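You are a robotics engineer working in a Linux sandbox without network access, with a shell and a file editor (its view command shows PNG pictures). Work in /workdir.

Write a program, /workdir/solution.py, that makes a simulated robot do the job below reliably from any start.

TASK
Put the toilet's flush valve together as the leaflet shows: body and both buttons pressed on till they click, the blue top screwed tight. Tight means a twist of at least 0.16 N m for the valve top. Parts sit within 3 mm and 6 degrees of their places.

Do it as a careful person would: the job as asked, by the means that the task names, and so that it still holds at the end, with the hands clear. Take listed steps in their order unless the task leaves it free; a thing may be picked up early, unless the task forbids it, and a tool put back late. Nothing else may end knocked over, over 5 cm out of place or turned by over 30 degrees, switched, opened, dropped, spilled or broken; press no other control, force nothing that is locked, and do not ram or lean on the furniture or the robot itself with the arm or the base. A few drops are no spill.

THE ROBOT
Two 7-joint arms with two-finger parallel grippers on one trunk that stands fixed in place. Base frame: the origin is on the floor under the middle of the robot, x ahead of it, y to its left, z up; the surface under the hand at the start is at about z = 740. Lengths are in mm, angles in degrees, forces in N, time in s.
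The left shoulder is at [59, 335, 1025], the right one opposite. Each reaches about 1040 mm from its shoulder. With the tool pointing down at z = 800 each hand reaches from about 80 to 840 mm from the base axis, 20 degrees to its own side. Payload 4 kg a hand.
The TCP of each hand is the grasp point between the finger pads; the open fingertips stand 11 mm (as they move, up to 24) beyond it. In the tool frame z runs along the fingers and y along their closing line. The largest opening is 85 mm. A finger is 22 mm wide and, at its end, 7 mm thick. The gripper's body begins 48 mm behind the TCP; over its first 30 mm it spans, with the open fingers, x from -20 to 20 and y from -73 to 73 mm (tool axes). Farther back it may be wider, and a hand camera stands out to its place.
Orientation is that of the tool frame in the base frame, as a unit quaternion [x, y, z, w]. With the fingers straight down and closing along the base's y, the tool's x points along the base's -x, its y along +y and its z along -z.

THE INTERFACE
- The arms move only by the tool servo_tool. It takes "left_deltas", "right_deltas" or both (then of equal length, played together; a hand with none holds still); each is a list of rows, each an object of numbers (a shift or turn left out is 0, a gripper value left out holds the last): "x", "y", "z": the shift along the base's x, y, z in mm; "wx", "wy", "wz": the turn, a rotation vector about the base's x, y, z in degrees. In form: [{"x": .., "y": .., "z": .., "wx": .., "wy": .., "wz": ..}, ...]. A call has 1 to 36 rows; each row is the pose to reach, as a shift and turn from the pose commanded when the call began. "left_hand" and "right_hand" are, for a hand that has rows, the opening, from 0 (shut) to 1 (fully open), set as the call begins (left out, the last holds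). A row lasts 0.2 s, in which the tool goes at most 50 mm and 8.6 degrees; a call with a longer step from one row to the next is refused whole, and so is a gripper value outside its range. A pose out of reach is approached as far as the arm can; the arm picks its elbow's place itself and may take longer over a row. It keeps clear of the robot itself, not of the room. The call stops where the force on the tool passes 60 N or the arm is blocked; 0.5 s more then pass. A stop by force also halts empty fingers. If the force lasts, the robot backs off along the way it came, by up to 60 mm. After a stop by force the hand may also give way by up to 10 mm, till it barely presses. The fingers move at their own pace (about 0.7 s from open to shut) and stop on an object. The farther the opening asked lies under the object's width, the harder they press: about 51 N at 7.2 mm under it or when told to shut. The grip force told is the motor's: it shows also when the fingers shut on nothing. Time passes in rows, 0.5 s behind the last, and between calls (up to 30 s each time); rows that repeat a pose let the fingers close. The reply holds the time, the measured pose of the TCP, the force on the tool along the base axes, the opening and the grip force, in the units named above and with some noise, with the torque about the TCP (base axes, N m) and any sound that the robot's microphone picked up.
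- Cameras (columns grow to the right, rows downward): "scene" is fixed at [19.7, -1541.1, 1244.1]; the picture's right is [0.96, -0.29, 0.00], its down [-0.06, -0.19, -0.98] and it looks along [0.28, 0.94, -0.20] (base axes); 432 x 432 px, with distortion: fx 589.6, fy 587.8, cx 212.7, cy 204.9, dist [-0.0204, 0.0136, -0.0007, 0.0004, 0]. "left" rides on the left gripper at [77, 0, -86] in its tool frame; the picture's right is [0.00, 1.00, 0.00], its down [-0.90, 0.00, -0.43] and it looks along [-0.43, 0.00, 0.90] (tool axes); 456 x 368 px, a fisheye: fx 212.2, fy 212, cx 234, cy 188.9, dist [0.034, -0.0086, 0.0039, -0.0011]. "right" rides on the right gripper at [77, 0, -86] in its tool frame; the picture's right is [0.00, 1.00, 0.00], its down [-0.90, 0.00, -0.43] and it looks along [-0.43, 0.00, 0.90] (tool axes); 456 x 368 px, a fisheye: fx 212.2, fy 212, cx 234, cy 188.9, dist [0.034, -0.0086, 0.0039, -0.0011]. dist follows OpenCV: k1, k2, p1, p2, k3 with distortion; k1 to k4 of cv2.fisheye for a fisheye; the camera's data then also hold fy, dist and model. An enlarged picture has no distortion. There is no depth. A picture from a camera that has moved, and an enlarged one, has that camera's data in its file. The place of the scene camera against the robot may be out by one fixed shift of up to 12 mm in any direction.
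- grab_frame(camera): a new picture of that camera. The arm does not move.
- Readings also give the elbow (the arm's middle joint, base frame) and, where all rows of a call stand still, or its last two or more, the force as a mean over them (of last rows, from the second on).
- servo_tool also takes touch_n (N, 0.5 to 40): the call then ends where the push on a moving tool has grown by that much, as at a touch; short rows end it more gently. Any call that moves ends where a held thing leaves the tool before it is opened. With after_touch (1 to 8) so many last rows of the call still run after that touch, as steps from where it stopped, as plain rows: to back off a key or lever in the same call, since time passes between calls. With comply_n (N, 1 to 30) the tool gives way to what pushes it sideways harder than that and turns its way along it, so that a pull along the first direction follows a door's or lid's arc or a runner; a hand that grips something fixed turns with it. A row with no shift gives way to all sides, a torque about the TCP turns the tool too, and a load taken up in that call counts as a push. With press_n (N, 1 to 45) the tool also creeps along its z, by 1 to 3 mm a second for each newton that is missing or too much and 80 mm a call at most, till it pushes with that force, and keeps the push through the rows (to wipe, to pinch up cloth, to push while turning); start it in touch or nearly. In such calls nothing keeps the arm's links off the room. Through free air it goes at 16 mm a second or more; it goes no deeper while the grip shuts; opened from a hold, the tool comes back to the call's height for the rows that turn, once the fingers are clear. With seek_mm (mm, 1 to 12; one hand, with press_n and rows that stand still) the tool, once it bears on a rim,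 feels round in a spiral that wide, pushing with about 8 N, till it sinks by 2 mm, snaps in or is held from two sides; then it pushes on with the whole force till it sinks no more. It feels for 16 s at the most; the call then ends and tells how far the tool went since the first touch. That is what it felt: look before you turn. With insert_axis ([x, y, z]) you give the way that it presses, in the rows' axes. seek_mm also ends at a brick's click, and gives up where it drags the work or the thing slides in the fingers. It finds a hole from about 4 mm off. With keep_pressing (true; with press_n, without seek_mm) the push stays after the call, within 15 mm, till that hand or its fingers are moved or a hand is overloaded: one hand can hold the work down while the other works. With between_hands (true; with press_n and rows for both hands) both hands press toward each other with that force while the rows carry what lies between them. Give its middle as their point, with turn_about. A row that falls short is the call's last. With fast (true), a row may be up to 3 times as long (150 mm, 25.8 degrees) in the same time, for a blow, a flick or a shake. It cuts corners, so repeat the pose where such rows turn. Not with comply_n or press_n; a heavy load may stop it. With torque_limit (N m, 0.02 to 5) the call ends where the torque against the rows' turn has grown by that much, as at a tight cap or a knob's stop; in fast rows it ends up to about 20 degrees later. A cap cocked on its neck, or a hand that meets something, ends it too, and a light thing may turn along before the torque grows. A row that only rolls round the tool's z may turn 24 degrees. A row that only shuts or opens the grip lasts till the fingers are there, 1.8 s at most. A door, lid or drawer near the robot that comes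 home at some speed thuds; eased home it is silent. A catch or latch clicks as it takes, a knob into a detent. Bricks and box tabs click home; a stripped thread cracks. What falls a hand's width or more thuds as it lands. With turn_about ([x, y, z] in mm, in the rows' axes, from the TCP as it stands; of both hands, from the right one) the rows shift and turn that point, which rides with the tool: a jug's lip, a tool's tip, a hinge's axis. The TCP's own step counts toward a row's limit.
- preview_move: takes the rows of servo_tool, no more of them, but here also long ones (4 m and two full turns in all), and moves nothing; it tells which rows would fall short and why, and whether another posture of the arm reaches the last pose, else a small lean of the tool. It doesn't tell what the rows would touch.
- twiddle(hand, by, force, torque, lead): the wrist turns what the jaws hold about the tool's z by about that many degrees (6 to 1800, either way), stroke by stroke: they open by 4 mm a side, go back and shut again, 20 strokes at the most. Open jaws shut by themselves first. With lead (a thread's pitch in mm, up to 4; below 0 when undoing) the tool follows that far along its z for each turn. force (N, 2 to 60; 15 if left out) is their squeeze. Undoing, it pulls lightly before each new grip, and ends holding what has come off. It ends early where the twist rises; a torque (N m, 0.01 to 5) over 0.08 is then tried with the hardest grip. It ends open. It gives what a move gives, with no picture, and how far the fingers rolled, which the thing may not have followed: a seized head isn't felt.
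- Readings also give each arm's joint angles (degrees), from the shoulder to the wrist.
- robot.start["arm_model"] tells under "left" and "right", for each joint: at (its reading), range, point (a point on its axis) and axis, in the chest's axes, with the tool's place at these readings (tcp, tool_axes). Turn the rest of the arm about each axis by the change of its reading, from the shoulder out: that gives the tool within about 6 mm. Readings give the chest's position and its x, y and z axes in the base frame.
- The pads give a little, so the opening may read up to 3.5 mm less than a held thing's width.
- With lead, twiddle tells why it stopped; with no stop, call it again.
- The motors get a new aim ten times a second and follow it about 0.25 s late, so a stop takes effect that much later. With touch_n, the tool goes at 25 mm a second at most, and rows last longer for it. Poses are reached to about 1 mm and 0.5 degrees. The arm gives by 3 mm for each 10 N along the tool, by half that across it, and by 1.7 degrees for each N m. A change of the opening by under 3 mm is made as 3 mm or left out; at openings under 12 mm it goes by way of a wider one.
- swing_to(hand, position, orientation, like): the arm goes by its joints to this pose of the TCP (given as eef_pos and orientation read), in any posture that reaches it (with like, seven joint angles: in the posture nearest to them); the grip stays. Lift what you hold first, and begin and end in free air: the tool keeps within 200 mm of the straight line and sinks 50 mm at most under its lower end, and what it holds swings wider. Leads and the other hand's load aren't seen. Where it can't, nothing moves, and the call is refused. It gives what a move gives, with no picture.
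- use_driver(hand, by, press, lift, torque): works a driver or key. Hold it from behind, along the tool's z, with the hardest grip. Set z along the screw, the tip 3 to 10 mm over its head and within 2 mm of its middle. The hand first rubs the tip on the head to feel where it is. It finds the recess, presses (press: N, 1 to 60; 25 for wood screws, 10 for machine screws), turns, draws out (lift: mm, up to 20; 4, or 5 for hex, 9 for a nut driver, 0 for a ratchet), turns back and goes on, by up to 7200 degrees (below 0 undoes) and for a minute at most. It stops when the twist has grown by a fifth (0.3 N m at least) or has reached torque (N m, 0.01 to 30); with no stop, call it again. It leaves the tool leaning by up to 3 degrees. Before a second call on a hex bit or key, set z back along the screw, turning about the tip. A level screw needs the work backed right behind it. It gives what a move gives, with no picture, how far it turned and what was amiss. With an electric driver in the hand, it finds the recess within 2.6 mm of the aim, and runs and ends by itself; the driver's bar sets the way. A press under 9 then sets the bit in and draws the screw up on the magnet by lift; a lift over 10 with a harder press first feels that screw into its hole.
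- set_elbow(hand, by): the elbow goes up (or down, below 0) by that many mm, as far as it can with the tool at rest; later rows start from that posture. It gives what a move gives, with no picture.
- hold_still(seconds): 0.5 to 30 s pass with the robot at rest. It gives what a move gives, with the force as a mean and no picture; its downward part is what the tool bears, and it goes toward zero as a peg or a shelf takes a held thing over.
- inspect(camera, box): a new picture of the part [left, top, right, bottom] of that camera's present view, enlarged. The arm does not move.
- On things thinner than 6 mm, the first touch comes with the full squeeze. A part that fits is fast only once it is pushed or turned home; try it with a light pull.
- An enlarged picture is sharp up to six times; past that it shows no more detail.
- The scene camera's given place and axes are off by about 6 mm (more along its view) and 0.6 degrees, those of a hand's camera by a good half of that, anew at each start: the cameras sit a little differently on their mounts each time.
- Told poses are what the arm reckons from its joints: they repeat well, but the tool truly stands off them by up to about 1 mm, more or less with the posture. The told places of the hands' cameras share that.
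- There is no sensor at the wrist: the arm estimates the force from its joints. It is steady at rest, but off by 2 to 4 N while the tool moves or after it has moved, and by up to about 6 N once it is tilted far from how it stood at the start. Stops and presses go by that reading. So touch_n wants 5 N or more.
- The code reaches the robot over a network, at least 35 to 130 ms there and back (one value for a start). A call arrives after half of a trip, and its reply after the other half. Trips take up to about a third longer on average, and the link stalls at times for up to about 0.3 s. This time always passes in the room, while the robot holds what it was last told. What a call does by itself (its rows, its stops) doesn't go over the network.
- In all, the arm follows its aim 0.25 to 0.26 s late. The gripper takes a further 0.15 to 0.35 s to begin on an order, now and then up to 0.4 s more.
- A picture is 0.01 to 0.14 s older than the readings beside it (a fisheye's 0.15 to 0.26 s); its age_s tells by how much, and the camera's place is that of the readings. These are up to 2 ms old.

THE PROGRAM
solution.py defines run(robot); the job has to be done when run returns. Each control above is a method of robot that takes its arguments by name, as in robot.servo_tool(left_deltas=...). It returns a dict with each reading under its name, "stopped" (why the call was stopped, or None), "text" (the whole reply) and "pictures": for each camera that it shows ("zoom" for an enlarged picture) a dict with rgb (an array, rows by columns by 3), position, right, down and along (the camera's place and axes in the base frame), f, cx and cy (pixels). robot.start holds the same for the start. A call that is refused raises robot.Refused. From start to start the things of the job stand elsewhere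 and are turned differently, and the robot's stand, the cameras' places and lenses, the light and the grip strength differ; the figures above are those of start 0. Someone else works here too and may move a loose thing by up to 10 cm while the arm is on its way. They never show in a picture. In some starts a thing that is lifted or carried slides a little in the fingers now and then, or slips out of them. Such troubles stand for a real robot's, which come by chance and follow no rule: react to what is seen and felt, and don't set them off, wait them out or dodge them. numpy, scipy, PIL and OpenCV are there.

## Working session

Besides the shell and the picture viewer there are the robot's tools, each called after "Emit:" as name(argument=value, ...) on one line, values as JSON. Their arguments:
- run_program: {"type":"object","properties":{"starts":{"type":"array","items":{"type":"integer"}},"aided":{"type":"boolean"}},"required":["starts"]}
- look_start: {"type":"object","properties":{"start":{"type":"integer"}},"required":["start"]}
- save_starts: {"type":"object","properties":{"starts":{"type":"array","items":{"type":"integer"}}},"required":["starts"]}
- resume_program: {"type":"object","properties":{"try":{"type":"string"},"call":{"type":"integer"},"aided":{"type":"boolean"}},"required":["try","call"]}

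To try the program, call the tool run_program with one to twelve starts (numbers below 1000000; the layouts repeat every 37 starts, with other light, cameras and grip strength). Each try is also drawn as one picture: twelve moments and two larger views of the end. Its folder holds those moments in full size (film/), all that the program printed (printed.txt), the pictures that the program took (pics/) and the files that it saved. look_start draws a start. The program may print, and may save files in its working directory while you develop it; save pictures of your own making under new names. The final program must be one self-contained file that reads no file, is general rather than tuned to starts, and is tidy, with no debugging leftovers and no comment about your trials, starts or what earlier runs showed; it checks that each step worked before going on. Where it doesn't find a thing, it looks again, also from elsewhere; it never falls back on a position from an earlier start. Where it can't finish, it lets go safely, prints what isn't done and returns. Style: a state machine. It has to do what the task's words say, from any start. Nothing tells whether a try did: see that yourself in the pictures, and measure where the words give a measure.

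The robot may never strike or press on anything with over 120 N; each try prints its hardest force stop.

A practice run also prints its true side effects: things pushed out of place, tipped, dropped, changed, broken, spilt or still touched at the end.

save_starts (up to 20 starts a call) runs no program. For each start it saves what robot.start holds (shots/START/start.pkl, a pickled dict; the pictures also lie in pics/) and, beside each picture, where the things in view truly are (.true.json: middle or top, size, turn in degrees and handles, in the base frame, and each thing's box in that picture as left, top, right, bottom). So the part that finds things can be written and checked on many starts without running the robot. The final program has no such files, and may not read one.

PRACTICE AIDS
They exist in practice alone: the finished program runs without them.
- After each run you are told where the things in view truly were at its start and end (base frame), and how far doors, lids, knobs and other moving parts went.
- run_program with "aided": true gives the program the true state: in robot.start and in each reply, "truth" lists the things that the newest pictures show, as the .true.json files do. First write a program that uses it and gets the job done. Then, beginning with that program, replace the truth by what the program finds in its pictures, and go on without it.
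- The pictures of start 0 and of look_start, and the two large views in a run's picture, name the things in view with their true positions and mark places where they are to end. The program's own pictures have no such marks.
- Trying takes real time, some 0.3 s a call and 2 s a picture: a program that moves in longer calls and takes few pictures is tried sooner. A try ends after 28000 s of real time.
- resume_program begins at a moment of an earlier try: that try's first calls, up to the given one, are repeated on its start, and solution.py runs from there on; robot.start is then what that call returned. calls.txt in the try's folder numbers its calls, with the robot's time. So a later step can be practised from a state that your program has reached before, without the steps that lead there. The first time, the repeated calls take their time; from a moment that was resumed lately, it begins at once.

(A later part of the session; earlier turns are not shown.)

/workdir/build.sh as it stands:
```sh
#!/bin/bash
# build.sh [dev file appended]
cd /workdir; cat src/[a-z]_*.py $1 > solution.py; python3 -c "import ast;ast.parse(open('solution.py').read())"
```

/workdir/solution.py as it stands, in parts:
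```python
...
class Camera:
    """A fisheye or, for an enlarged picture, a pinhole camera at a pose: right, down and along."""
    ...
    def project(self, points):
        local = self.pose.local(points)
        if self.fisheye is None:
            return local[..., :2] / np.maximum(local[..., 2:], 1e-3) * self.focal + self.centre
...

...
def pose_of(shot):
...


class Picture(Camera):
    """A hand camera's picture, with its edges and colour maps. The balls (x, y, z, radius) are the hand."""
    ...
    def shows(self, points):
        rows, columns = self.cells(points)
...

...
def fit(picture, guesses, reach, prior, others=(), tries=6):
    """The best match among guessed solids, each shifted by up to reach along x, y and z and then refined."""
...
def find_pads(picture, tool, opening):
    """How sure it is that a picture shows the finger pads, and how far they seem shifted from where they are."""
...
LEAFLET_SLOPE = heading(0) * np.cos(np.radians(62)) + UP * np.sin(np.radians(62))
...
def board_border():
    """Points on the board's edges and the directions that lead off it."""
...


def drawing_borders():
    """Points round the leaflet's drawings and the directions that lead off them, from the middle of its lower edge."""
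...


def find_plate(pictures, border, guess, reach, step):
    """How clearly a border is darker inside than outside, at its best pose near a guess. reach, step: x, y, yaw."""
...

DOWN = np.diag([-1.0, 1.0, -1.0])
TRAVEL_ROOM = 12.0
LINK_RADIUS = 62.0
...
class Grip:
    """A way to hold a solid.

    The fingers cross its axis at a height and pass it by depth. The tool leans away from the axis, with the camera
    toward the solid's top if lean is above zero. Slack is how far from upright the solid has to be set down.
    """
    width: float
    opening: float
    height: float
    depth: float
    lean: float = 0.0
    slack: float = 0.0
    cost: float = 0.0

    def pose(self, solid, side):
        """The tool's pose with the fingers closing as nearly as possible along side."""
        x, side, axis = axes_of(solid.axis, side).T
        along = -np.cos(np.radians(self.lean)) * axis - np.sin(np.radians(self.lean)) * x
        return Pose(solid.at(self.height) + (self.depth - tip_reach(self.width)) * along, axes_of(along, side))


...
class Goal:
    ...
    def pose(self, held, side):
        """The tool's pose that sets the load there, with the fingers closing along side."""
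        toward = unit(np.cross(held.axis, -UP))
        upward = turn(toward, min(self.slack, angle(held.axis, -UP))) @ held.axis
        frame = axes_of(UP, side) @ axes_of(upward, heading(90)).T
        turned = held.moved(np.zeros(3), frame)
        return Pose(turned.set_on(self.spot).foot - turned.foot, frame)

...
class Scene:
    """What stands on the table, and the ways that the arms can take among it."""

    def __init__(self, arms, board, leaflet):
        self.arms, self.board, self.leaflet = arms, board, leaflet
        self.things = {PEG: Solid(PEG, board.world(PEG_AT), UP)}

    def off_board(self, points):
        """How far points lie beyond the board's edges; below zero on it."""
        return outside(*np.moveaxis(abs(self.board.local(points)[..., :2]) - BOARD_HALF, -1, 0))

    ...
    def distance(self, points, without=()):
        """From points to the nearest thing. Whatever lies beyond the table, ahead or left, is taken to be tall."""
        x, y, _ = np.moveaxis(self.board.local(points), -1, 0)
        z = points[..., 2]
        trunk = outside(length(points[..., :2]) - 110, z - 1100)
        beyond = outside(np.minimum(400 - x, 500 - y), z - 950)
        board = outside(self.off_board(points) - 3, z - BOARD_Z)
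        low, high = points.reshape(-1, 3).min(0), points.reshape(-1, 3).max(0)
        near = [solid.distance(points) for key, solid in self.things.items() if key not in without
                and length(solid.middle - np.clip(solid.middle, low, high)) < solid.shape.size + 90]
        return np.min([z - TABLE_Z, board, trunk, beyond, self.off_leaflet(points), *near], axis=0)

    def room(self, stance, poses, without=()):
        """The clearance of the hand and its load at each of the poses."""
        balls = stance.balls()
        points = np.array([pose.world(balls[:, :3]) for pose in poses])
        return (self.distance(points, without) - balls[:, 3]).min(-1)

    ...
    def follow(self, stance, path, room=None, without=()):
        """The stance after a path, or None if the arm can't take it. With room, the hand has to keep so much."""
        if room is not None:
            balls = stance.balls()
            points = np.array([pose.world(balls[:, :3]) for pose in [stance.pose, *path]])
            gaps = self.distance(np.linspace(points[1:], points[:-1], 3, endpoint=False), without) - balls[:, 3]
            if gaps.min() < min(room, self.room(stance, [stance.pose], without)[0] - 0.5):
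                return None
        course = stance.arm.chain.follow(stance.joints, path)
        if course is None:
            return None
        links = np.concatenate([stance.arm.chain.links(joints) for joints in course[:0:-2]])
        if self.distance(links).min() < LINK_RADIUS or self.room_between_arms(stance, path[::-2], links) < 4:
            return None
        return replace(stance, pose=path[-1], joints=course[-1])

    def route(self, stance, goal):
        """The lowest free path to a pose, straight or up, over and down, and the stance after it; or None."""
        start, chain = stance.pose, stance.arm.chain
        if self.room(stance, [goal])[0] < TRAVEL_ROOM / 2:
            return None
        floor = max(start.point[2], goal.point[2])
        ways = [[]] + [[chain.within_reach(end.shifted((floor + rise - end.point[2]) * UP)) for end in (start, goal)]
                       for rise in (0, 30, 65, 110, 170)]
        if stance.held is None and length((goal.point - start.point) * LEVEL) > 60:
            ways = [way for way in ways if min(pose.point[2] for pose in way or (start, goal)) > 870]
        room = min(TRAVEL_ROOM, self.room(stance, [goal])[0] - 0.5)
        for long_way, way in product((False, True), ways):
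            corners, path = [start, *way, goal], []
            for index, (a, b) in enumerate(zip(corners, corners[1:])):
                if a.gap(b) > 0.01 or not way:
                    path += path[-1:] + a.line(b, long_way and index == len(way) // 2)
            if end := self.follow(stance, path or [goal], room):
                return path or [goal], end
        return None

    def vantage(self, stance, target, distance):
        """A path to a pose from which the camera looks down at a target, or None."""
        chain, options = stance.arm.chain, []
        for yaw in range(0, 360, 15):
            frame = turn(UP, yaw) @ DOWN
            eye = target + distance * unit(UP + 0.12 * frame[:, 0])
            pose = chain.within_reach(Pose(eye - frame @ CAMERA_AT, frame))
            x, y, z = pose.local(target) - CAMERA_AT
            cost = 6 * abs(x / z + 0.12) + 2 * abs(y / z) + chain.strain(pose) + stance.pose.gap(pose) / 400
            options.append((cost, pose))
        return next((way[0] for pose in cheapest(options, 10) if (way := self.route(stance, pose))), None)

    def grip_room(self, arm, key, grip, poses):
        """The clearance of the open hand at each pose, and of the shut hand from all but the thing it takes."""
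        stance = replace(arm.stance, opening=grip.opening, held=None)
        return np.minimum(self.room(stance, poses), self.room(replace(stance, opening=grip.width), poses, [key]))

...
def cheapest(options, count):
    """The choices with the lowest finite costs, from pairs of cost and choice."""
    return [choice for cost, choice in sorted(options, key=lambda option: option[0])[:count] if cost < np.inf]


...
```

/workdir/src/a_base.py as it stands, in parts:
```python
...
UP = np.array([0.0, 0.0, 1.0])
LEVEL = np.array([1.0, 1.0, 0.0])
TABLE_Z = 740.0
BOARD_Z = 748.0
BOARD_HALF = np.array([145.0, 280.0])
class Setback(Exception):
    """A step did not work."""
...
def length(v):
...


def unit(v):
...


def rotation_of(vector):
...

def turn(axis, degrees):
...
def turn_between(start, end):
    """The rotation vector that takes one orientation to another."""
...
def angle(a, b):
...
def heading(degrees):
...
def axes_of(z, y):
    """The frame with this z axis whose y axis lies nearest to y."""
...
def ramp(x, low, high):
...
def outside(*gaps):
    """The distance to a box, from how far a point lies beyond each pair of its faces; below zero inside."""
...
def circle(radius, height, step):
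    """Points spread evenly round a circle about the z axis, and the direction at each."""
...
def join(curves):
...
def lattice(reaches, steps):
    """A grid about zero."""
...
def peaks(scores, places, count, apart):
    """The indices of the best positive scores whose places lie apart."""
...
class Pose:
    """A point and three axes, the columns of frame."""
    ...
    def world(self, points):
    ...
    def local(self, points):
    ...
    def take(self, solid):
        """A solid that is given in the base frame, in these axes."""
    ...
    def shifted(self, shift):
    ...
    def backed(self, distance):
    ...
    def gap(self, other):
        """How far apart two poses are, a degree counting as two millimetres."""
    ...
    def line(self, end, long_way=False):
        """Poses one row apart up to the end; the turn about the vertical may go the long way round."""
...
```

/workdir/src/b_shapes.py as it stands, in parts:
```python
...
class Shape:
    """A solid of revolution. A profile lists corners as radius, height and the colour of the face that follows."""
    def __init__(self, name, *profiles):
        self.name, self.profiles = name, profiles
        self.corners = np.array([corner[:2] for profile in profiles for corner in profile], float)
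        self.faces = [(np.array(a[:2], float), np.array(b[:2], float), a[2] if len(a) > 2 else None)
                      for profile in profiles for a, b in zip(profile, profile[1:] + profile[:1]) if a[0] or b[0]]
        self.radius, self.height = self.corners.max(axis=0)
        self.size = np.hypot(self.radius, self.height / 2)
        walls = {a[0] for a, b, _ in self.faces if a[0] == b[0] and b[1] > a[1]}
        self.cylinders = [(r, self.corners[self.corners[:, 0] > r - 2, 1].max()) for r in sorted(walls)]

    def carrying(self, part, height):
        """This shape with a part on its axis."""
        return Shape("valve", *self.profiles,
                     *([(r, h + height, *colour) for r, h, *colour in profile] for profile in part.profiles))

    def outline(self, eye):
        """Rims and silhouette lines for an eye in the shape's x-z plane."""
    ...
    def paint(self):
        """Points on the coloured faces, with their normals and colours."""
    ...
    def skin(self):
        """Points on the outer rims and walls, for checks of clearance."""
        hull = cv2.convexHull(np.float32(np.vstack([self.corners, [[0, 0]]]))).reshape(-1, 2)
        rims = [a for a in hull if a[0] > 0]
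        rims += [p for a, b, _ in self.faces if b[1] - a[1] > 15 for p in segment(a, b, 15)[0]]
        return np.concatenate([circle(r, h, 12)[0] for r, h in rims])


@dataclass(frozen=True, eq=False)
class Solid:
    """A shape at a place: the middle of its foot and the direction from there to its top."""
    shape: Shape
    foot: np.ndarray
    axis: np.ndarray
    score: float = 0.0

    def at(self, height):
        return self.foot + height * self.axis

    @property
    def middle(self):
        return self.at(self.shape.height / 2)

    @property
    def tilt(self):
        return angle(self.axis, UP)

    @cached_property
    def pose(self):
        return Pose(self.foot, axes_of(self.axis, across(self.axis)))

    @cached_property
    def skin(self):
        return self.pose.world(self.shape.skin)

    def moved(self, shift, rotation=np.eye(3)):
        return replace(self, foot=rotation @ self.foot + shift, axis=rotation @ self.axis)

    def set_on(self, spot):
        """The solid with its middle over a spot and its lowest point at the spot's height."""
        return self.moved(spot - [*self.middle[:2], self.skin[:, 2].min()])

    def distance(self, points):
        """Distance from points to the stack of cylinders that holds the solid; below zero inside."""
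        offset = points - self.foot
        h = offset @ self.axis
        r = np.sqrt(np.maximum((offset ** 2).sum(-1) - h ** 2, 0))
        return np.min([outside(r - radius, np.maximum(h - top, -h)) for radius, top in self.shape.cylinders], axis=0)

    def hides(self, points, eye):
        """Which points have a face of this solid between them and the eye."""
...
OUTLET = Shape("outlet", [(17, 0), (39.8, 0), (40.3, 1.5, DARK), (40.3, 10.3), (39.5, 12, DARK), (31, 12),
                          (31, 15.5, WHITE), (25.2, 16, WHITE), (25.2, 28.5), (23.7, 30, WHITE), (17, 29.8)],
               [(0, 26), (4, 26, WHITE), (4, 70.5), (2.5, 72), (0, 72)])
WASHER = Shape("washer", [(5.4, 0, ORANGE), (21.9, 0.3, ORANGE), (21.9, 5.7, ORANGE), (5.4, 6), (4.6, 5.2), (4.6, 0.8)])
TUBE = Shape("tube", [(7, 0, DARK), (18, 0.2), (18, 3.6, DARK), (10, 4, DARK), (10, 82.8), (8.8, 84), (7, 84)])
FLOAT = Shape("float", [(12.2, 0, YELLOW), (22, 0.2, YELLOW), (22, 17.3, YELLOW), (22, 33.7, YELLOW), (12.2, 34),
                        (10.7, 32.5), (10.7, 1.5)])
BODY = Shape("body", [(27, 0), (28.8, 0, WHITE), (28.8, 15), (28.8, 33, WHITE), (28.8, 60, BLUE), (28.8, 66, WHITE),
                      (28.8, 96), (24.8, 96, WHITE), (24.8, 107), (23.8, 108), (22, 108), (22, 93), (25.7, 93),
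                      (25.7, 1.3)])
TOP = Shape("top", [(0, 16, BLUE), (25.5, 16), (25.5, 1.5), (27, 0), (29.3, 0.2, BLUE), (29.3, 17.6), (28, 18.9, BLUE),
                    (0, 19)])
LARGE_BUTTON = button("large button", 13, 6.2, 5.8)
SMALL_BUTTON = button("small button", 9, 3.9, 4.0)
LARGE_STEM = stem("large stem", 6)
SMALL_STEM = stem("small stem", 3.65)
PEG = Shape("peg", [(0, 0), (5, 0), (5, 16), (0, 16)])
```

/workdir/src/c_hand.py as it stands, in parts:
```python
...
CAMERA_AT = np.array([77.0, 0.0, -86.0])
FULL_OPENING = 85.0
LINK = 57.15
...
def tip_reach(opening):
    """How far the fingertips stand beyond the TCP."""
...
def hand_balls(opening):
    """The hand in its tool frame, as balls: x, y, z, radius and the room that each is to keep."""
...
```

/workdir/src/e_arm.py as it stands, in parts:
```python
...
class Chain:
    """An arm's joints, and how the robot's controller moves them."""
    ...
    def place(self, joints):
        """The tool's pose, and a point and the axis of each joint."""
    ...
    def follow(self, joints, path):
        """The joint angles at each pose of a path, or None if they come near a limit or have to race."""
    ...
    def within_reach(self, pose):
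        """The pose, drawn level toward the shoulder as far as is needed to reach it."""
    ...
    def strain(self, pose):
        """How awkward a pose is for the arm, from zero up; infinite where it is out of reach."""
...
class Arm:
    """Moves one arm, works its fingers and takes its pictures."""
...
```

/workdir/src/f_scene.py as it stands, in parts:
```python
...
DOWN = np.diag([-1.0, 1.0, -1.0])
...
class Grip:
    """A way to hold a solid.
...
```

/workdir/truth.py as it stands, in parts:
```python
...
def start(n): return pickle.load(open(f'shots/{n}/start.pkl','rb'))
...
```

```bash
cd /workdir && cut -c1-200 e5.py; grep "move err" runs/005_start0/printed.txt | cut -c1-100 | head -40
```

```text
def run(robot):
    x=X(robot); h='left'
    x.frame('left'); x.note(robot.hold_still(seconds=.5))
    e=ext(58)+3
    def st():
        x.zoom(h,[441,35,820],70); t=x.truth
        print('      TRUTH',[(t[n]['centre'],t[n]['yaw'],t[n]['tilt']) for n in ('valve top','valve body','valve outlet')])
    r=x.note(robot.servo_tool(left_deltas=[{}]*6,press_n=10)); show(r,h); print('bottom z',r['left_eef_pos'][2]-e)
    r=x.note(robot.servo_tool(left_deltas=[dict(wz=10*i) for i in range(1,13)],press_n=10)); show(r,h); print('bottom z',r['left_eef_pos'][2]-e); st()
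    for k in range(3):
        r=x.note(robot.servo_tool(left_deltas=[dict(wz=-10*i) for i in range(1,10)],press_n=10)); show(r,h); print('bottom z',r['left_eef_pos'][2]-e); st()
    x.zoom(h,[441,35,860],50,'top_1')
    x.note(robot.hold_still(seconds=.5))
right move err [-0.8 -0.6 -0.4] 0.4 F [-0.5, 1.1, 0.3] open 85.2 0.1 stop None pics [] t 2.4
left move err [-0.1  0.2 -0.1] 0.4 F [0.9, -1.5, 0.4] open 85.2 0.0 stop None pics [] t 5.8
left move err [-0.1 -0.5  0.2] 0.4 F [1.2, -1.4, -0.8] open 60.4 0.1 stop None pics [] t 7.3
left move err [-0.2  0.  -0.4] 0.4 F [-0.3, -3.1, 0.2] open 60.4 0.0 stop None pics [] t 8.8
left move err [0.  0.1 0.2] 0.2 F [-0.5, -3.1, 0.7] open 43.2 7.5 stop None pics [] t 11.2
left move err [0.8 0.4 0.3] 0.2 F [-0.1, -1.8, -0.8] open 43.2 6.8 stop None pics [] t 13.0
left move err [-0.4 -0.2  0. ] 0.3 F [0.2, -3.1, -1.9] open 43.2 6.5 stop None pics [] t 14.2
left move err [ 0.4  0.1 -0.6] 0.5 F [0.5, -1.6, 1.3] open 43.2 6.6 stop None pics [] t 15.8
left move err [-0.2 -0.2  2.7] 0.4 F [-2.2, 0.3, 4.1] open 43.2 7.4 stop None pics [] t 19.1
left move err [-0.1  0.   0. ] 0.2 F [-0.8, -0.4, 0.5] open 55.6 0.0 stop None pics [] t 21.8
left move err [ 0.2  0.  -2.1] 0.2 F [0.0, -1.8, -1.7] open 55.6 0.1 stop None pics [] t 23.4
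left move err [-0.3  0.  -0.3] 0.3 F [1.3, -1.2, -0.8] open 34.8 0.1 stop None pics [] t 25.4
left move err [ 0.3  0.1 -0.3] 0.1 F [1.8, -2.1, 0.6] open 34.8 0.1 stop None pics [] t 26.7
left move err [ 0.   0.1 -0.1] 0.0 F [1.8, -2.3, 0.7] open 19.6 51.1 stop None pics [] t 28.9
left move err [-0.3 -0.2  0.5] 0.1 F [0.0, -0.6, -2.2] open 19.6 50.9 stop None pics [] t 30.6
left move err [0.5 0.2 0.3] 0.1 F [-0.7, -2.0, -0.3] open 19.6 50.9 stop None pics [] t 31.9
left move err [-0.5 -0.2 -0.2] 0.1 F [1.5, -2.3, -0.5] open 19.6 51.2 stop None pics [] t 33.3
left move err [ 0.4 -0.4  2.4] 0.1 F [0.8, -1.2, 2.7] open 19.6 50.7 stop stopped in row 11 (left ha
left move err [0. 0. 0.] 0.0 F [0.7, -1.2, 2.2] open 31.6 0.0 stop None pics [] t 39.0
left move err [ 0.  -0.2  0.6] 0.2 F [1.2, -1.3, -1.9] open 31.6 0.1 stop None pics [] t 40.2
left move err [-0.4  0.3 -0.2] 0.2 F [1.6, -1.9, 0.0] open 60.4 0.2 stop None pics [] t 42.7
left move err [ 0.2  0.4 -0.7] 0.3 F [0.6, -3.6, 3.0] open 60.4 0.1 stop None pics [] t 44.1
left move err [0.  0.  0.3] 0.2 F [0.5, -3.6, 3.1] open 43.9 18.0 stop None pics [] t 46.8
left move err [-0.5 -0.6  0.4] 0.4 F [0.6, -2.4, -2.9] open 43.9 18.3 stop None pics [] t 48.5
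left move err [0.6 0.2 0.2] 0.2 F [0.7, -2.0, -0.1] open 43.9 18.4 stop None pics [] t 49.9
left move err [ 0.  -0.8 -0.9] 0.2 F [-0.4, -0.3, -0.5] open 43.9 17.9 stop None pics [] t 52.0
left move err [0.4 0.7 3.7] 0.4 F [0.4, -2.0, 0.6] open 43.9 18.3 stop stopped in row 20 (left hand)
left move err [0.1 0.  0. ] 0.0 F [0.6, -2.1, 0.2] open 55.9 0.1 stop None pics [] t 59.3
left move err [-0.4 -0.1  0.3] 0.1 F [0.6, -2.2, -0.4] open 55.9 0.0 stop None pics [] t 60.7
left move err [ 0.2  0.2 -0.4] 0.2 F [-0.9, -2.5, -1.6] open 80.0 0.1 stop None pics [] t 63.2
left move err [ 0.1 -0.   0.1] 0.2 F [0.3, -0.4, 0.2] open 80.0 0.0 stop None pics [] t 64.6
left move err [-0.1  0.1  0. ] 0.2 F [0.3, -0.5, 0.2] open 56.4 50.3 stop None pics [] t 67.2
left move err [-0.3 -0.5  0.2] 0.1 F [-1.8, -2.1, -0.9] open 56.4 50.0 stop None pics [] t 69.2
```

```bash
cd /workdir && cut -c1-220 e4.py; grep -h -i "twid\|rose" runs/00[5-9]_start0/printed.txt | cut -c1-560 | head -3;  grep -n "move err" runs/005_start0/printed.txt | cut -c1-100 | sed -n 40,52p; sed -n 36,42p runs/011_start0/printed.txt | cut -c1-60
```

```text
def run(robot):
    x=X(robot); h='left'
    x.frame('left'); x.frame('right'); x.frame('scene'); x.note(robot.hold_still(seconds=.5))
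    T={k:np.array(v['centre']) for k,v in x.truth.items()}
    def at(c,z): return np.array([c[0],c[1],z])
    t,Rg=x.pose(h)
    Q=Rz(-53)@Ry(-90)@Rz(53)
    R2=Rz(-20)@Q@Rg
    S=np.array([530,200,748+54.])
    g=S+[0,0,15]-R2[:,2]*7
    r=x.move(h,g+[0,0,60],R2); show(r,h)
    x.zoom(h,S+[0,0,60],80,'body_side')
    r=x.move(h,g+[0,0,8],R2); r=x.move(h,g+[0,0,-8],R2,step=2,touch_n=6); show(r,h)
    x.grip(h,85); x.move(h,g-R2[:,2]*70+[0,0,20],R2); tell(x,h,'valve body')
    x.move(h,g-R2[:,2]*70+[0,0,160],R2)
    R=tool(110,0)
    x.move(h,at(S,980),R); x.zoom(h,S,80,'body_up')
    c=np.array(x.truth['valve body']['centre']); O=T['valve outlet']
    e=ext(58)+108-32
    x.move(h,at(c,748+e),R); x.grip(h,0); x.zoom(h,c+[0,0,20],80,'body_g')
    x.move(h,at(c,868+e+15),R); x.move(h,at(O,868+e+15),R); x.zoom(h,at(O,880),90,'body_h')
    x.move(h,at(O,790+e),R,step=15); x.zoom(h,at(O,830),80,'body_h2')
    r=x.move(h,at(O,755+e),R,step=2,touch_n=6); show(r,h); print('bottom z',r['left_eef_pos'][2]-e)
    for f in (10,15,20,25,30,35,40,45):
        r=x.note(robot.servo_tool(left_deltas=[{}]*6,press_n=f)); show(r,h); print('bottom z',r['left_eef_pos'][2]-e)
        if 'click' in r['text']: break
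    tell(x,h,'valve body','valve outlet')
    x.grip(h,80); x.move(h,at(O,980),R); x.zoom(h,at(O,830),80,'body_p'); tell(x,h,'valve body','valve outlet')
    c=T['valve top']; e=ext(58)+3
    x.move(h,at(c,930),R); x.move(h,at(c,748+e),R); x.grip(h,0)
    x.move(h,at(c,872+e+10),R); x.move(h,at(O,872+e+10),R); x.zoom(h,at(O,875),50,'top_h')
    r=x.move(h,at(O,850+e),R,step=1,touch_n=6); show(r,h); print('bottom z',r['left_eef_pos'][2]-e)
    tell(x,h,'valve top','valve body')
    r=x.note(robot.hold_still(seconds=.5))
250.2 [442.2, 35.1, 884.1] yaw 84.1 [0.6, -0.1, -1.7] [0.1, 0.15, -0.08] [0.11, -0.07, 0.06] 72.5 ['fingers rolled: 783.0', 'strokes: 7', 'stopped: the twist at the wrist rose to the torque asked for']
262.7 [442.1, 35.0, 884.6] yaw 82.7 [0.1, -2.2, -0.9] [0.32, -0.01, -0.03] [-0.03, -0.07, -0.1] 72.5 ['fingers rolled: 2.0', 'strokes: 2', 'stopped: the twist at the wrist rose to the torque asked for']
275.2 [442.3, 35.1, 885.5] yaw 76.4 [2.1, -2.0, -0.5] [0.23, 0.39, 0.13] [-0.06, -0.11, -0.3] 72.5 ['fingers rolled: 2.0', 'strokes: 2', 'stopped: the twist at the wrist rose to the torque asked for']
[-0.4  0.2 -0.4]
right move err [-0.4  0.2 -0.4] 0.2 F [-0.4, 0.7, 0.7] open 
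right move err [ 0.6 -0.3  0.6] 0.3 F [0.8, 0.9, 0.5] open 8
right move err [ 0.2 -0.1 -0.3] 0.2 F [0.7, 0.7, 0.1] open 8
right move err [-0.7 -0.4  0.7] 0.3 F [0.7, -0.4, 0.5] open 
[-0.7 -0.6  0.3]
right move err [-0.2  0.3 -0.4] 0.3 F [0.5, 0.1, 0.0] open 8
```

```bash
cd /workdir && grep -n "grip" e3.py | cut -c1-200; ls runs/005_start0 | head -30; sed -n 1,14p runs/005_start0/calls.txt | cut -c1-150; grep -h "twiddle" runs/009_start0/calls.txt | head -2 | cut -c1-200; grep -h "heard" runs/0*/printed.txt | cut -c1-200 | head -5
```

```text
13:        x.move(h,at(c,z0+e),R); x.grip(h,w-sq)
20:        x.grip(h,w+12)
29:    x.move(h,g,Rg); r=x.grip(h,0); show(r,h)
arm_l.pkl
arm_l.png
arm_r.pkl
arm_r.png
body_g.pkl
body_g.png
calls.txt
film
film.png
float_g.pkl
float_g.png
float_h.pkl
float_h.png
float_p.pkl
float_p.png
pics
printed.txt
solution.py
tube_g.pkl
tube_g.png
tube_h.pkl
tube_h.png
tube_p.pkl
tube_p.png
wash_g.pkl
wash_g.png
wash_h.pkl
wash_h.png
wash_p.pkl
wash_p.png
1 2.4 s servo_tool
2 2.5 s inspect
3 5.8 s servo_tool
4 6.0 s inspect
5 7.3 s servo_tool
6 8.8 s servo_tool
7 11.2 s servo_tool
8 11.4 s inspect
9 13.0 s servo_tool
10 14.2 s servo_tool
11 15.8 s servo_tool
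12 15.9 s inspect
13 19.1 s servo_tool
14 21.8 s servo_tool
126 250.2 s twiddle
128 262.7 s twiddle
       ["left joints allow a turn about the tool's z of: [190.0, -260.0]", 'heard: snap']
       ["right joints allow a turn about the tool's z of: [190.0, -240.0]", 'heard: snap']
       ["right joints allow a turn about the tool's z of: [190.0, -250.0]", 'heard: snap']
```

```bash
cd /workdir && sed -n 7,24p e3.py | cut -c1-220; grep -h "left_grasp_force\|->" runs/005_start0/printed.txt | head -0; python3 - <<'E'
from vis import *
from truth import start
class R: start=start(0)
for h in('left','right'):
    a=Arm(R,h); s=a.side
    for yaw in (90,):
      pose=Pose(np.array([400,470*s,1080.]),turn(UP,yaw*s)@DOWN)
      c=a.chain.follow(a.joints,a.pose.line(pose)); print(h,a.joints,c[-1].round(),a.chain.place(c[-1])[1][3].round())
# sweep of the twisting hand against the holding hand
top=Solid(TOP,np.array([0,0,112.5]),UP); body=Solid(BODY,np.array([0,0,16.]),UP)
for lean,hh,dep in((86,54,11.5),(86,48,11.5),(80,50,11.5),(78,44,11.5),(70,44,11.5),(70,40,9),(-60,60,11.5),(-50,60,11.5),(-45,50,11.5)):
    H=Grip(57,75,hh,dep,lean).pose(body,heading(90)); hb=hand_balls(57); A=H.world(hb[:,:3]); m=1e9
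    for op in (58,73):
      tb=hand_balls(op)
      for yaw in range(0,360,10):
        B=Grip(58,73,12,8).pose(top,heading(yaw)).world(tb[:,:3]); m=min(m,(cdist(A,B)-hb[:,3:4]-tb[:,3]).min())
    print(lean,hh,dep,'between',round(m,1),'above board',round((A[:,2]-hb[:,3]-hb[:,4]).min(),1))
E
```

```text
    x.zoom('scene',[400,200,1100],220,'arm_l')
    O=T['valve outlet']; R=tool(90,0)
    def at(c,z): return np.array([c[0],c[1],z])
    for n,k,w,hz,z0,z1,ztop,rad,sq in [('outlet washer','wash',44,0.5,756,778,820,35,3),('lift tube','tube',19,62,748,784,820,55,7),('ring float','float',44,18,748,787,868,40,3)]:
        c=T[n]; e=ext(w)+hz
        x.move(h,at(c,900),R,op=w+16)
        x.move(h,at(c,z0+e),R); x.grip(h,w-sq)
        x.zoom(h,at(c,z0+x.truth[n]['size'][2]/2),rad,k+'_g')
        x.move(h,at(c,z0+e+20),R,step=10)
        x.move(h,at(c,ztop+e+25),R)
        x.move(h,at(O,ztop+e+8),R)
        x.zoom(h,at(O,ztop+5),55,k+'_h')
        r=x.move(h,at(O,z1+e-3),R,step=5,touch_n=6); show(r,h)
        x.grip(h,w+12)
        x.move(h,at(O,940),R); tell(x,h,n,'valve outlet'); x.zoom(h,at(O,800),70,k+'_p')
    # body
    c=T['valve body']; a=Rz(-53)@[1,0,0]
    phi=20
left [ -9.8  15.9 -22.4  88.6   6.2  76.7 166.7] [-24.   8.  -1.  92.   0.  80. 112.] [ 111.  358. 1442.]
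right [  4.5  18.  -31.7  77.8   9.4  86.8 144.5] [-26.   8.  -4.  92.   1.  80. 112.] [ 110. -361. 1442.]
86 54 11.5 between 8.6 above board 11.6
86 48 11.5 between 11.8 above board 5.6
80 50 11.5 between -2.0 above board 19.4
78 44 11.5 between -3.2 above board 17.4
70 44 11.5 between -20.6 above board 33.4
70 40 9 between -17.1 above board 30.2
-60 60 11.5 between -16.1 above board 34.7
-50 60 11.5 between -22.6 above board 57.1
-45 50 11.5 between -25.9 above board 51.5
```

```bash
cd /workdir && python3 - <<'E'
from vis import *
from truth import start
class R: start=start(0)
for h in('left','right'):
    a=Arm(R,h); s=a.side
    q=np.array([-38*s,24,-57*s,97,21*s,71,90-24*s]); t,p,_=a.chain.place(q)
    for P in ([400,470*s,1080.],[420,450*s,1060.],[380,430*s,1060.]):
      pose=Pose(np.array(P),turn(UP,90*s)@DOWN)
      c=a.chain.follow(q,t.line(pose)); print(h,t.point.round(),c[-1].round(),a.chain.place(c[-1])[1][3].round())
E
grep -h "left\|right" runs/015_start4[24]/printed.txt | cut -c1-150
```

```text
left [ 453.  313. 1000.] [-69.  16. -61.  90.  14.  82.  97.] [  90.  436. 1431.]
left [ 453.  313. 1000.] [-63.  19. -60.  91.  16.  79.  91.] [ 111.  449. 1425.]
left [ 453.  313. 1000.] [-71.  11. -63.  98.  10.  77.  96.] [  75.  402. 1439.]
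right [ 475. -342.  991.] [ 29.  12.  64.  93. -11.  82. 126.] [ 144. -294. 1436.]
right [ 475. -342.  991.] [ 30.  15.  62.  94. -13.  79. 124.] [ 161. -282. 1431.]
right [ 475. -342.  991.] [ 41.   5.  65. 101.  -5.  77. 115.] [ 100. -307. 1443.]
left [ 528.  140. 1000.] [18. 29. -6. 76.  3. 75. 80.] 0.96 [-0.6 -0.3 -0. ] 5.6
right [ 500. -261.  999.] [146. -33. 114.  91.  31.  76.  54.] 0.89 [-0.6  0.7  5.2] 5.0
left [ 551.  246. 1000.] [ 5. 28. -7. 78.  4. 74. 78.] 0.96 [-0.3  1.3 -4.4] 6.8
right [ 549. -156.  999.] [  3.  34. -30.  73.  16.  77.  58.] 0.96 [-0.4 -1.1  6.7] 7.3
```

```bash
cd /workdir && python3 - <<'E'
import re
def sub(f,a,b,n=1):
    s=open(f).read(); assert a in s,(f,a); open(f,'w').write(s.replace(a,b,n))
# shapes
sub('src/b_shapes.py','''    def carrying(self, part, height):
        """This shape with a part on its axis."""
        return Shape("valve", *self.profiles,
                     *([(r, h + height, *colour) for r, h, *colour in profile] for profile in part.profiles))

''','')
sub('src/b_shapes.py','self.name, self.profiles = name, profiles','self.name = name')
sub('src/b_shapes.py','"""Points on the outer rims and walls, for checks of clearance."""','"""Points on the outer rims and walls and the middle of the foot, for checks of clearance."""')
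sub('src/b_shapes.py','return np.concatenate([circle(r, h, 12)[0] for r, h in rims])','return np.vstack([np.zeros(3), *(circle(r, h, 12)[0] for r, h in rims)])')
# hand
sub('src/c_hand.py','FULL_OPENING = 85.0','CAMERA_ALONG = np.array([-0.43, 0.0, 0.9])\nFULL_OPENING = 85.0')
# arm
s=open('src/e_arm.py').read()
s=s[:s.index('@dataclass(frozen=True, eq=False)\nclass Stance')]+'''@dataclass(frozen=True, eq=False)
class Stance:
    """An arm's present or planned state, beside that of the other arm. What it holds is given in the tool's axes."""
    arm: "Arm"
    pose: Pose
    joints: np.ndarray
    opening: float
    held: Solid = None
    other: "Stance" = None

    def balls(self):
        """The hand and its load in the tool's axes: x, y, z and radius, with the room that each is to keep."""
        balls = hand_balls(round(self.opening))
        balls = np.column_stack([balls[:, :3], balls[:, 3] + balls[:, 4]])
        return balls if self.held is None else np.vstack([balls, np.pad(self.held.skin, [(0, 0), (0, 1)])])

    def sees(self, points):
        """Which points, in the tool's axes, the camera sees past the hand and its load."""
        balls, rays = hand_balls(round(self.opening)), unit(points - CAMERA_AT)
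        balls = balls[length(balls[:, :3] - CAMERA_AT) > 1.5 * balls[:, 3]]
        offsets = balls[:, :3] - CAMERA_AT
        covered = (rays @ offsets.T > np.sqrt(length(offsets) ** 2 - balls[:, 3] ** 2)).any(-1)
        return (rays @ CAMERA_ALONG > 0.77) & ~covered & ~self.held.hides(points, CAMERA_AT)


class Arm:
    """Moves one arm, works its fingers and takes its pictures."""

    def __init__(self, robot, name):
        self.robot, self.name, self.side = robot, name, 1 if name == "left" else -1
        start = robot.start
        self.chain = Chain(start["arm_model"][name],
                           Pose(np.array(start["chest position"]), np.array(start["chest axes"]).T))
        self.held, self.snaps, self.asked = None, 0, FULL_OPENING
        self.read(start)
        self.aim = self.pose
        aside = Pose(np.array([470.0, 470.0 * self.side, 1070.0]), turn(UP, 90 * self.side) @ DOWN)
        course = self.chain.follow(self.joints, self.pose.line(aside)) or [self.joints]
        self.parked = Stance(self, aside, course[-1], FULL_OPENING)
        self.lens = start["pictures"][name]
        self.mount = Pose(self.pose.local(self.lens["position"]), self.pose.frame.T @ pose_of(self.lens).frame)
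        self.mount_error, self.mount_score, self.gain = np.zeros(3), 0.0, 1.0

    def read(self, reply):
        point, orientation, force, joints, self.opening = (
            reply[f"{self.name}_{key}"] for key in ("eef_pos", "orientation", "wrist_force", "joint angles", "opening"))
        self.pose = Pose(np.array(point), Rotation.from_quat(orientation).as_matrix())
        self.force, self.joints = np.array(force), np.array(joints)
        self.snaps += any("snap" in line for line in reply["text"].splitlines() if line.startswith("heard"))
        return reply

    @property
    def stance(self):
        return Stance(self, self.aim, self.joints, self.opening, self.held)

    @property
    def pinching(self):
        """Whether something keeps the fingers from the opening asked."""
        return self.opening > self.asked + 1.4

    def rows(self, path):
        return {f"{self.name}_deltas": [
            dict(zip(("x", "y", "z", "wx", "wy", "wz"),
                     map(float, [*pose.point - self.aim.point, *turn_between(self.aim.frame, pose.frame)])))
            for pose in path]}

    def servo(self, path, **options):
        """Plays one call's poses and tells why they were stopped, if they were."""
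        stopped = self.read(self.robot.servo_tool(**self.rows(path), **options))["stopped"]
        self.aim = self.pose if stopped else path[-1]
        return stopped

    def travel(self, path):
        """Follows a path through free air."""
        path = path + path[-1:]
        for start in range(0, len(path), 24):
            stretch = path[start:start + 24]
            if "fall short" in self.robot.preview_move(**self.rows(stretch))["text"]:
                raise Setback(f"the {self.name} arm cannot follow its path")
            if self.servo(stretch) or self.pose.gap(self.aim) > 12:
                self.aim = self.pose
                raise Setback(f"the {self.name} arm was stopped on its way")
        self.settle(0.3)

    def settle(self, share):
        """Brings the reckoned aim toward the measured pose, to which it is close whenever nothing is touched."""
        turned = rotation_of(share * turn_between(self.aim.frame, self.pose.frame))
        self.aim = Pose(self.aim.point + share * (self.pose.point - self.aim.point), turned @ self.aim.frame)

    def step(self, pose):
        """A short straight move into free air, which may begin in touch with something."""
        if self.servo(self.aim.line(pose) + [pose]):
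            raise Setback(f"the {self.name} hand was stopped")
        self.settle(1.0 if self.pose.gap(pose) > 3 else 0.0)

    def feel(self, pose, force=6.5):
        """Goes slowly and straight toward a pose, and tells whether it was stopped by a touch."""
        start, way = self.aim.point, unit(pose.point - self.aim.point)
        points = np.linspace(start, pose.point, int(length(pose.point - start) / 3) + 2)[1:]
        for first in range(0, len(points), 36):
            if self.servo([Pose(point, pose.frame) for point in points[first:first + 36]], touch_n=force):
                self.aim = Pose(start + (self.pose.point - start) @ way * way, pose.frame)
                return True
        return False

    def push(self, depth, point):
        """Presses deeper along the tool, against its drift off a point, and tells whether it can press harder."""
        drift = self.pose.frame @ (self.pose.local(point) * LEVEL)
        pose = self.aim.backed(-depth).shifted(0.7 * drift)
        return not self.servo([pose, pose]) and length(self.force) < 52

    def grip(self, opening):
        self.asked = float(np.clip(opening, 0, FULL_OPENING))
        self.servo([self.aim], **{f"{self.name}_hand": self.asked / FULL_OPENING})

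    def pause(self):
        self.read(self.robot.hold_still(seconds=0.5))

    def screw(self, degrees, lead, torque):
        """Turns what lies between the fingers, and tells whether the twist rose to the torque."""
        reply = self.read(self.robot.twiddle(hand=self.name, by=degrees, lead=lead, torque=torque, force=20))
        self.aim, self.asked = self.pose, self.opening
        return "rose to the torque" in reply["text"]

    def swing(self, stance):
        self.read(self.robot.swing_to(hand=self.name, position=stance.pose.point.tolist(), like=stance.joints.tolist(),
                                      orientation=Rotation.from_matrix(stance.pose.frame).as_quat().tolist()))
        self.aim = self.pose

    def picture(self, shot):
        balls = hand_balls(round(self.opening))
        return Picture(shot, pose_of(shot).shifted(self.pose.frame @ self.mount_error),
                       np.column_stack([self.pose.world(balls[:, :3]), balls[:, 3] + 0.5]), self.gain)

    def look(self):
        return self.picture(self.robot.grab_frame(camera=self.name)["pictures"][self.name])

    def zoom(self, point, radius):
        """An enlarged picture of what lies within a radius of a point."""
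        camera = Camera(self.lens, Pose(self.pose.world(self.mount.point + self.mount_error),
                                        self.pose.frame @ self.mount.frame))
        half = np.clip(camera.focal[0] * np.arctan(radius / length(point - camera.eye)), 38, 170)
        middle = np.clip(camera.project(point), half, camera.extent - half)
        box = np.rint([*middle - half, *middle + half]).astype(int).tolist()
        return self.picture(self.robot.inspect(camera=self.name, box=box)["pictures"]["zoom"])

    def calibrate(self):
        """Measures where the camera truly sits, from where it sees the finger pads, until that is sure."""
        if self.mount_score < 0.75:
            self.grip(50)
            score, shift = find_pads(self.zoom(self.pose.world([0, 0, 5]), 45), self.pose, self.opening)
            if score > max(self.mount_score, 0.5):
                self.mount_score, self.mount_error = score, self.mount_error - shift @ self.pose.frame
'''
open('src/e_arm.py','w').write(s)
sub('src/a_base.py','TABLE_Z = 740.0','DOWN = np.diag([-1.0, 1.0, -1.0])\nTABLE_Z = 740.0')
E
cat > src/f_scene.py <<'E'


# ---------------------------------------------------------------------------------------------------- planning

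TRAVEL_ROOM = 12.0
LINK_RADIUS = 62.0
RELEASE = 12.0
WORKING_REACH = 660.0
PEG_AT = (-70, 120, 0)


def cheapest(options, count):
    """The choices with the lowest finite costs, from pairs of cost and choice."""
    return [choice for cost, choice in sorted(options, key=lambda option: option[0])[:count] if cost < np.inf]


@dataclass(frozen=True)
class Grip:
    """A way to hold a solid.

    The fingers come with an opening, cross its axis at a height, pass it by depth and shut to its width.
    The tool leans away from the axis, with the camera toward the solid's top if lean is above zero.
    """
    width: float
    opening: float
    height: float
    depth: float
    lean: float = 0.0
    cost: float = 0.0

    def pose(self, solid, side):
        """The tool's pose with the fingers closing as nearly as possible along side."""
        x, side, axis = axes_of(solid.axis, side).T
        along = -np.cos(np.radians(self.lean)) * axis - np.sin(np.radians(self.lean)) * x
        return Pose(solid.at(self.height) + (self.depth - tip_reach(self.width)) * along, axes_of(along, side))


@dataclass(frozen=True, eq=False)
class Goal:
    """A spot for a load, which is lowered from entry above it, onto a target or tilted by up to slack."""
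    spot: np.ndarray
    entry: float
    target: Solid = None
    slack: float = 0.0
    cost: float = 0.0

    def pose(self, held, side):
        """The tool's pose that sets the load there, with the fingers closing along side."""
        upward = turn(np.cross(held.axis, -UP), min(self.slack, angle(held.axis, -UP))) @ held.axis
        frame = axes_of(UP, side) @ axes_of(upward, heading(90)).T
        turned = held.moved(np.zeros(3), frame)
        return Pose(turned.set_on(self.spot).foot - turned.foot, frame)

    def over(self, pose):
        return pose.shifted(self.entry * UP)

    def lookouts(self, stance, pose):
        """Poses at the height of entry from which the camera sees the target well, the best first."""
        if self.target is None:
            return [self.over(pose)]
        poses = [self.over(pose).shifted(shift) for shift in lattice([160, 160, 0], [32, 32, 1])]
        return cheapest([(length((lookout.point - pose.point) * LEVEL) / 400
                          - stance.sees(lookout.local(self.target.skin)).mean(), lookout) for lookout in poses], 3)


def standoff(pose, *solids):
    """The pose backed off so far that the camera sees the whole of each solid past the fingertips."""
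    return pose.backed(max(30, *(52 - pose.local(solid.skin)[:, 2].min() for solid in solids)))


class Scene:
    """What stands on the table, and the ways that the arms can take among it."""

    def __init__(self, shoulders, board, leaflet):
        self.shoulders, self.board, self.leaflet = shoulders, board, leaflet
        self.things = {PEG: Solid(PEG, board.world(PEG_AT), UP)}

    def off_board(self, points):
        """How far points lie beyond the board's edges; below zero on it."""
        return outside(*np.moveaxis(abs(self.board.local(points)[..., :2]) - BOARD_HALF, -1, 0))

    def off_leaflet(self, points):
        x, y, z = np.moveaxis(self.leaflet.local(points), -1, 0)
        return outside(np.maximum(z * LEAFLET_SLOPE[0] - x * LEAFLET_SLOPE[2] - 4, np.maximum(z - 272, x - 205)),
                       abs(y) - 218)

    def neighbours(self, shape, point):
        return [solid for key, solid in self.things.items() if key is not shape and length(solid.middle - point) < 160]

    def ground(self, shape, spot):
        """The heights between which a shape rests at a spot, and whether something may prop it up there."""
        if shape is WASHER and length((spot - self.things[PEG].foot) * LEVEL) < 25:
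            return BOARD_Z + 8, BOARD_Z + 8, False
        off, size = self.off_board(spot), shape.size + 8
        propped = abs(off) < size or self.off_leaflet(spot) < size
        return BOARD_Z if off < -size else TABLE_Z, BOARD_Z if off < size else TABLE_Z, propped

    def handy(self, spots):
        """Whether the valve can be built at spots: well on the board, and within one arm's reach up to its top."""
        reach = np.min([length((spots - shoulder) * LEVEL) for shoulder in self.shoulders], axis=0)
        return (reach < WORKING_REACH) & (self.off_board(spots) < -35)

    def free_spots(self, shape, near, pull):
        """Clear and handy spots for a shape, as cost and spot. Each pull of distance from near costs one more."""
        spots = self.board.world(lattice([110, 240, 0], [10, 10, 1]))
        others = [solid.distance(spots + 8 * UP) for key, solid in self.things.items() if key is not shape]
        gaps = np.min([self.off_leaflet(spots), *others], axis=0) - shape.size
        far = np.max([length((spots - shoulder) * LEVEL) for shoulder in self.shoulders], axis=0)
        costs = (length((spots - near) * LEVEL) / pull + 2 * ramp(gaps, 90, 20) + 3 * ramp(far, 630, 760)
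                 + 1.5 * ramp(self.off_board(spots), -80, -30))
        return [(costs[best], spots[best]) for best in peaks((gaps > 20) * self.handy(spots) / (1 + costs), spots, 6, 55)]

    def distance(self, points, without=()):
        """From points to the nearest thing. Whatever lies beyond the table, ahead or left, is taken to be tall."""
        x, y, _ = np.moveaxis(self.board.local(points), -1, 0)
        z = points[..., 2]
        trunk = outside(length(points[..., :2]) - 110, z - 1100)
        beyond = outside(np.minimum(400 - x, 500 - y), z - 950)
        board = outside(self.off_board(points) - 3, z - BOARD_Z)
        low, high = points.reshape(-1, 3).min(0), points.reshape(-1, 3).max(0)
        near = [solid.distance(points) for key, solid in self.things.items() if key not in without
                and length(solid.middle - np.clip(solid.middle, low, high)) < solid.shape.size + 90]
        return np.min([z - TABLE_Z, board, trunk, beyond, self.off_leaflet(points), *near], axis=0)

    def room(self, stance, poses, without=()):
        """The clearance of the hand and its load at each of the poses."""
        balls = stance.balls()
        points = np.array([pose.world(balls[:, :3]) for pose in poses])
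        return (self.distance(points, without) - balls[:, 3]).min(-1)

    @staticmethod
    def room_between_arms(stance, path, links):
        other = stance.other
        hand, other_hand = stance.balls(), other.balls()
        mine = [(np.concatenate([pose.world(hand[:, :3]) for pose in path]), np.tile(hand[:, 3], len(path))),
                (links, LINK_RADIUS)]
        theirs = [(other.pose.world(other_hand[:, :3]), other_hand[:, 3]),
                  (other.arm.chain.links(other.joints), LINK_RADIUS - 10)]
        return min(((cdist(a, b) - b_radii).min(1) - a_radii).min() for a, a_radii in mine for b, b_radii in theirs)

    def follow(self, stance, path, room=None):
        """The stance after a path, or None if the arm can't take it. With room, the hand has to keep so much."""
        if room is not None:
            balls = stance.balls()
            points = np.array([pose.world(balls[:, :3]) for pose in [stance.pose, *path]])
            gaps = self.distance(np.linspace(points[1:], points[:-1], 3, endpoint=False)) - balls[:, 3]
            if gaps.min() < min(room, self.room(stance, [stance.pose])[0] - 0.5):
                return None
        course = stance.arm.chain.follow(stance.joints, path)
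        if course is None:
            return None
        links = np.concatenate([stance.arm.chain.links(joints) for joints in course[:0:-2]])
        if self.distance(links).min() < LINK_RADIUS or self.room_between_arms(stance, path[::-2], links) < 2:
            return None
        return replace(stance, pose=path[-1], joints=course[-1])

    def route(self, stance, goal):
        """The lowest free path to a pose, straight or up, over and down, and the stance after it; or None."""
        start, chain = stance.pose, stance.arm.chain
        room = min(TRAVEL_ROOM, self.room(stance, [goal])[0] - 0.5)
        if room < TRAVEL_ROOM / 2:
            return None
        floor = max(start.point[2], goal.point[2])
        ways = [[]] + [[chain.within_reach(end.shifted((floor + rise - end.point[2]) * UP)) for end in (start, goal)]
                       for rise in (0, 30, 65, 110, 170)]
        if stance.held is None and length((goal.point - start.point) * LEVEL) > 60:
            ways = [way for way in ways if min(pose.point[2] for pose in way or (start, goal)) > 870]
        for long_way, way in product((False, True), ways):
            corners, path = [start, *way, goal], []
            for index, (a, b) in enumerate(zip(corners, corners[1:])):
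                if a.gap(b) > 0.01 or not way:
                    path += path[-1:] + a.line(b, long_way and index == len(way) // 2)
            if end := self.follow(stance, path or [goal], room):
                return path or [goal], end
        return None

    def vantage(self, stance, target, distance):
        """A path to a pose from which the camera looks down at a target, or None."""
        chain, options = stance.arm.chain, []
        for yaw in range(0, 360, 15):
            frame = turn(UP, yaw) @ DOWN
            eye = target + distance * unit(UP + 0.2 * frame[:, 0])
            pose = chain.within_reach(Pose(eye - frame @ CAMERA_AT, frame))
            x, y, z = pose.local(target) - CAMERA_AT
            cost = 6 * abs(x / z + 0.2) + 2 * abs(y / z) + chain.strain(pose) + stance.pose.gap(pose) / 400
            options.append((cost, pose))
        return next((way[0] for pose in cheapest(options, 10) if (way := self.route(stance, pose))), None)

    def grip_room(self, stance, shape, grip, poses):
        """The clearance of the open hand at each pose, and of the shut hand from all but the thing it takes."""
        return np.minimum(self.room(replace(stance, opening=grip.opening), poses),
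                          self.room(replace(stance, opening=grip.width), poses, [shape]))

    def grasps(self, stance, shape, grips):
        """The best grip on a thing for each orientation of the tool, as cost, grip and pose."""
        solid, chain, best = self.things[shape], stance.arm.chain, {}
        sides = solid.pose.world([heading(90 + spin) for spin in range(0, 360, 15)]) - solid.foot
        for grip in grips:
            options = [(spin, grip.pose(solid, side)) for spin, side in enumerate(sides) if abs(side[2]) < 0.6]
            options = [(spin, pose) for spin, pose in options if pose.along[2] < 0]
            rooms = self.grip_room(stance, shape, grip, [pose for _, pose in options]) if options else []
            for (spin, pose), room in zip(options, rooms):
                cost = grip.cost + (angle(pose.along, -UP) / 45) ** 2 + 2 * abs(pose.frame[2, 1]) + ramp(room, 5, 0)
                if room > 0.8 and cost < best.get((grip.lean, spin), [np.inf])[0]:
                    best[grip.lean, spin] = cost, grip, pose
        return [(cost + chain.strain(standoff(pose, solid)) + chain.strain(pose) + stance.pose.gap(pose) / 600,
                 grip, pose) for cost, grip, pose in best.values()]

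    def lift(self, stance):
        """The stance straight above, in which a load that has just been gripped is free; or None."""
        for rise in (24, 40, 60, 100, 130):
            pose = stance.pose.shifted(rise * UP)
            if self.room(stance, [pose])[0] > TRAVEL_ROOM + 2:
                return self.follow(stance, stance.pose.line(pose))
        return None

    def release_room(self, stance, poses):
        """The clearance of the hand at each pose, both shut on its load and opened to let it go."""
        return np.min([self.room(replace(stance, opening=stance.opening + more, held=None), poses)
                       for more in (0, RELEASE)], axis=0)

    def delivery(self, stance, goals):
        """A path to a lookout for the easiest of the goals, and that goal; or None."""
        chain = stance.arm.chain
        choices = [(goal, goal.pose(stance.held, heading(yaw))) for goal, yaw in product(goals, range(0, 360, 15))]
        rooms = self.release_room(stance, [pose for _, pose in choices]) if choices else []
        options = [(goal.cost + chain.strain(goal.over(pose)) + chain.strain(pose) + stance.pose.gap(pose) / 400
                    + 2 * ramp(room, 4, 0), (goal, pose)) for (goal, pose), room in zip(choices, rooms) if room > 0.2]
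        for goal, pose in cheapest(options, 6):
            for lookout in goal.lookouts(stance, pose):
                way = chain.strain(lookout) < np.inf and self.route(stance, lookout)
                above = way and self.follow(way[1], lookout.line(goal.over(pose)), TRAVEL_ROOM / 2)
                if above and self.follow(above, above.pose.line(pose)):
                    return way[0], goal
        return None
E
cat > src/g_finding.py <<'E'


# ------------------------------------------------------------------------------------------------ finding parts

REVERSIBLE = (WASHER, FLOAT)
WOOD = np.array([165.0, 135.0, 100.0])
SURE, LIKELY, FAINT = 0.48, 0.33, 0.24


def white_balance(picture, board):
    """Gains that take a camera's colour cast out, from the colour of the board."""
    spots = board.world(lattice([120, 250, 0], [10, 10, 1]))
    gains = WOOD / (np.median(picture.rgb[picture.cells(spots)], axis=0, overwrite_input=True) + 1)
    return np.clip(gains / gains.prod() ** (1 / 3), 0.88, 1.12)


def likelihood(picture, shape, spots, known):
    """For spots, how rich the picture is around them in edges and in a shape's colours, apart from known solids."""
    cells = picture.cells(spots)
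    sizes = 1.7 * shape.size * picture.focal[0] / np.maximum(picture.pose.local(spots)[:, 2], 100)
    windows = np.int32(1.3 ** np.rint(np.log(sizes) / np.log(1.3))) | 1
    unknown = np.ones(picture.extent[::-1], np.uint8)
    for solid in known:
        if picture.shows(solid.skin).any():
            hull = cv2.convexHull(np.int32(picture.project(solid.skin)))
            cv2.polylines(cv2.fillConvexPoly(unknown, hull, 0), [hull], True, 0, 7)

    def share(image):
        means = {window: cv2.blur(np.float32(image) * unknown, (window, window))[cells] for window in set(windows)}
        return sum(mean * (windows == window) for window, mean in means.items())

    edges = np.mean([np.sqrt(ramp(share(gaps < 1) * windows, 0, 2.5)) for gaps in picture.edge_gaps], axis=0)
    colours = [np.sqrt(ramp(share(picture.colours[colour]), 0, 0.4)) for colour in set(shape.paint[2])]
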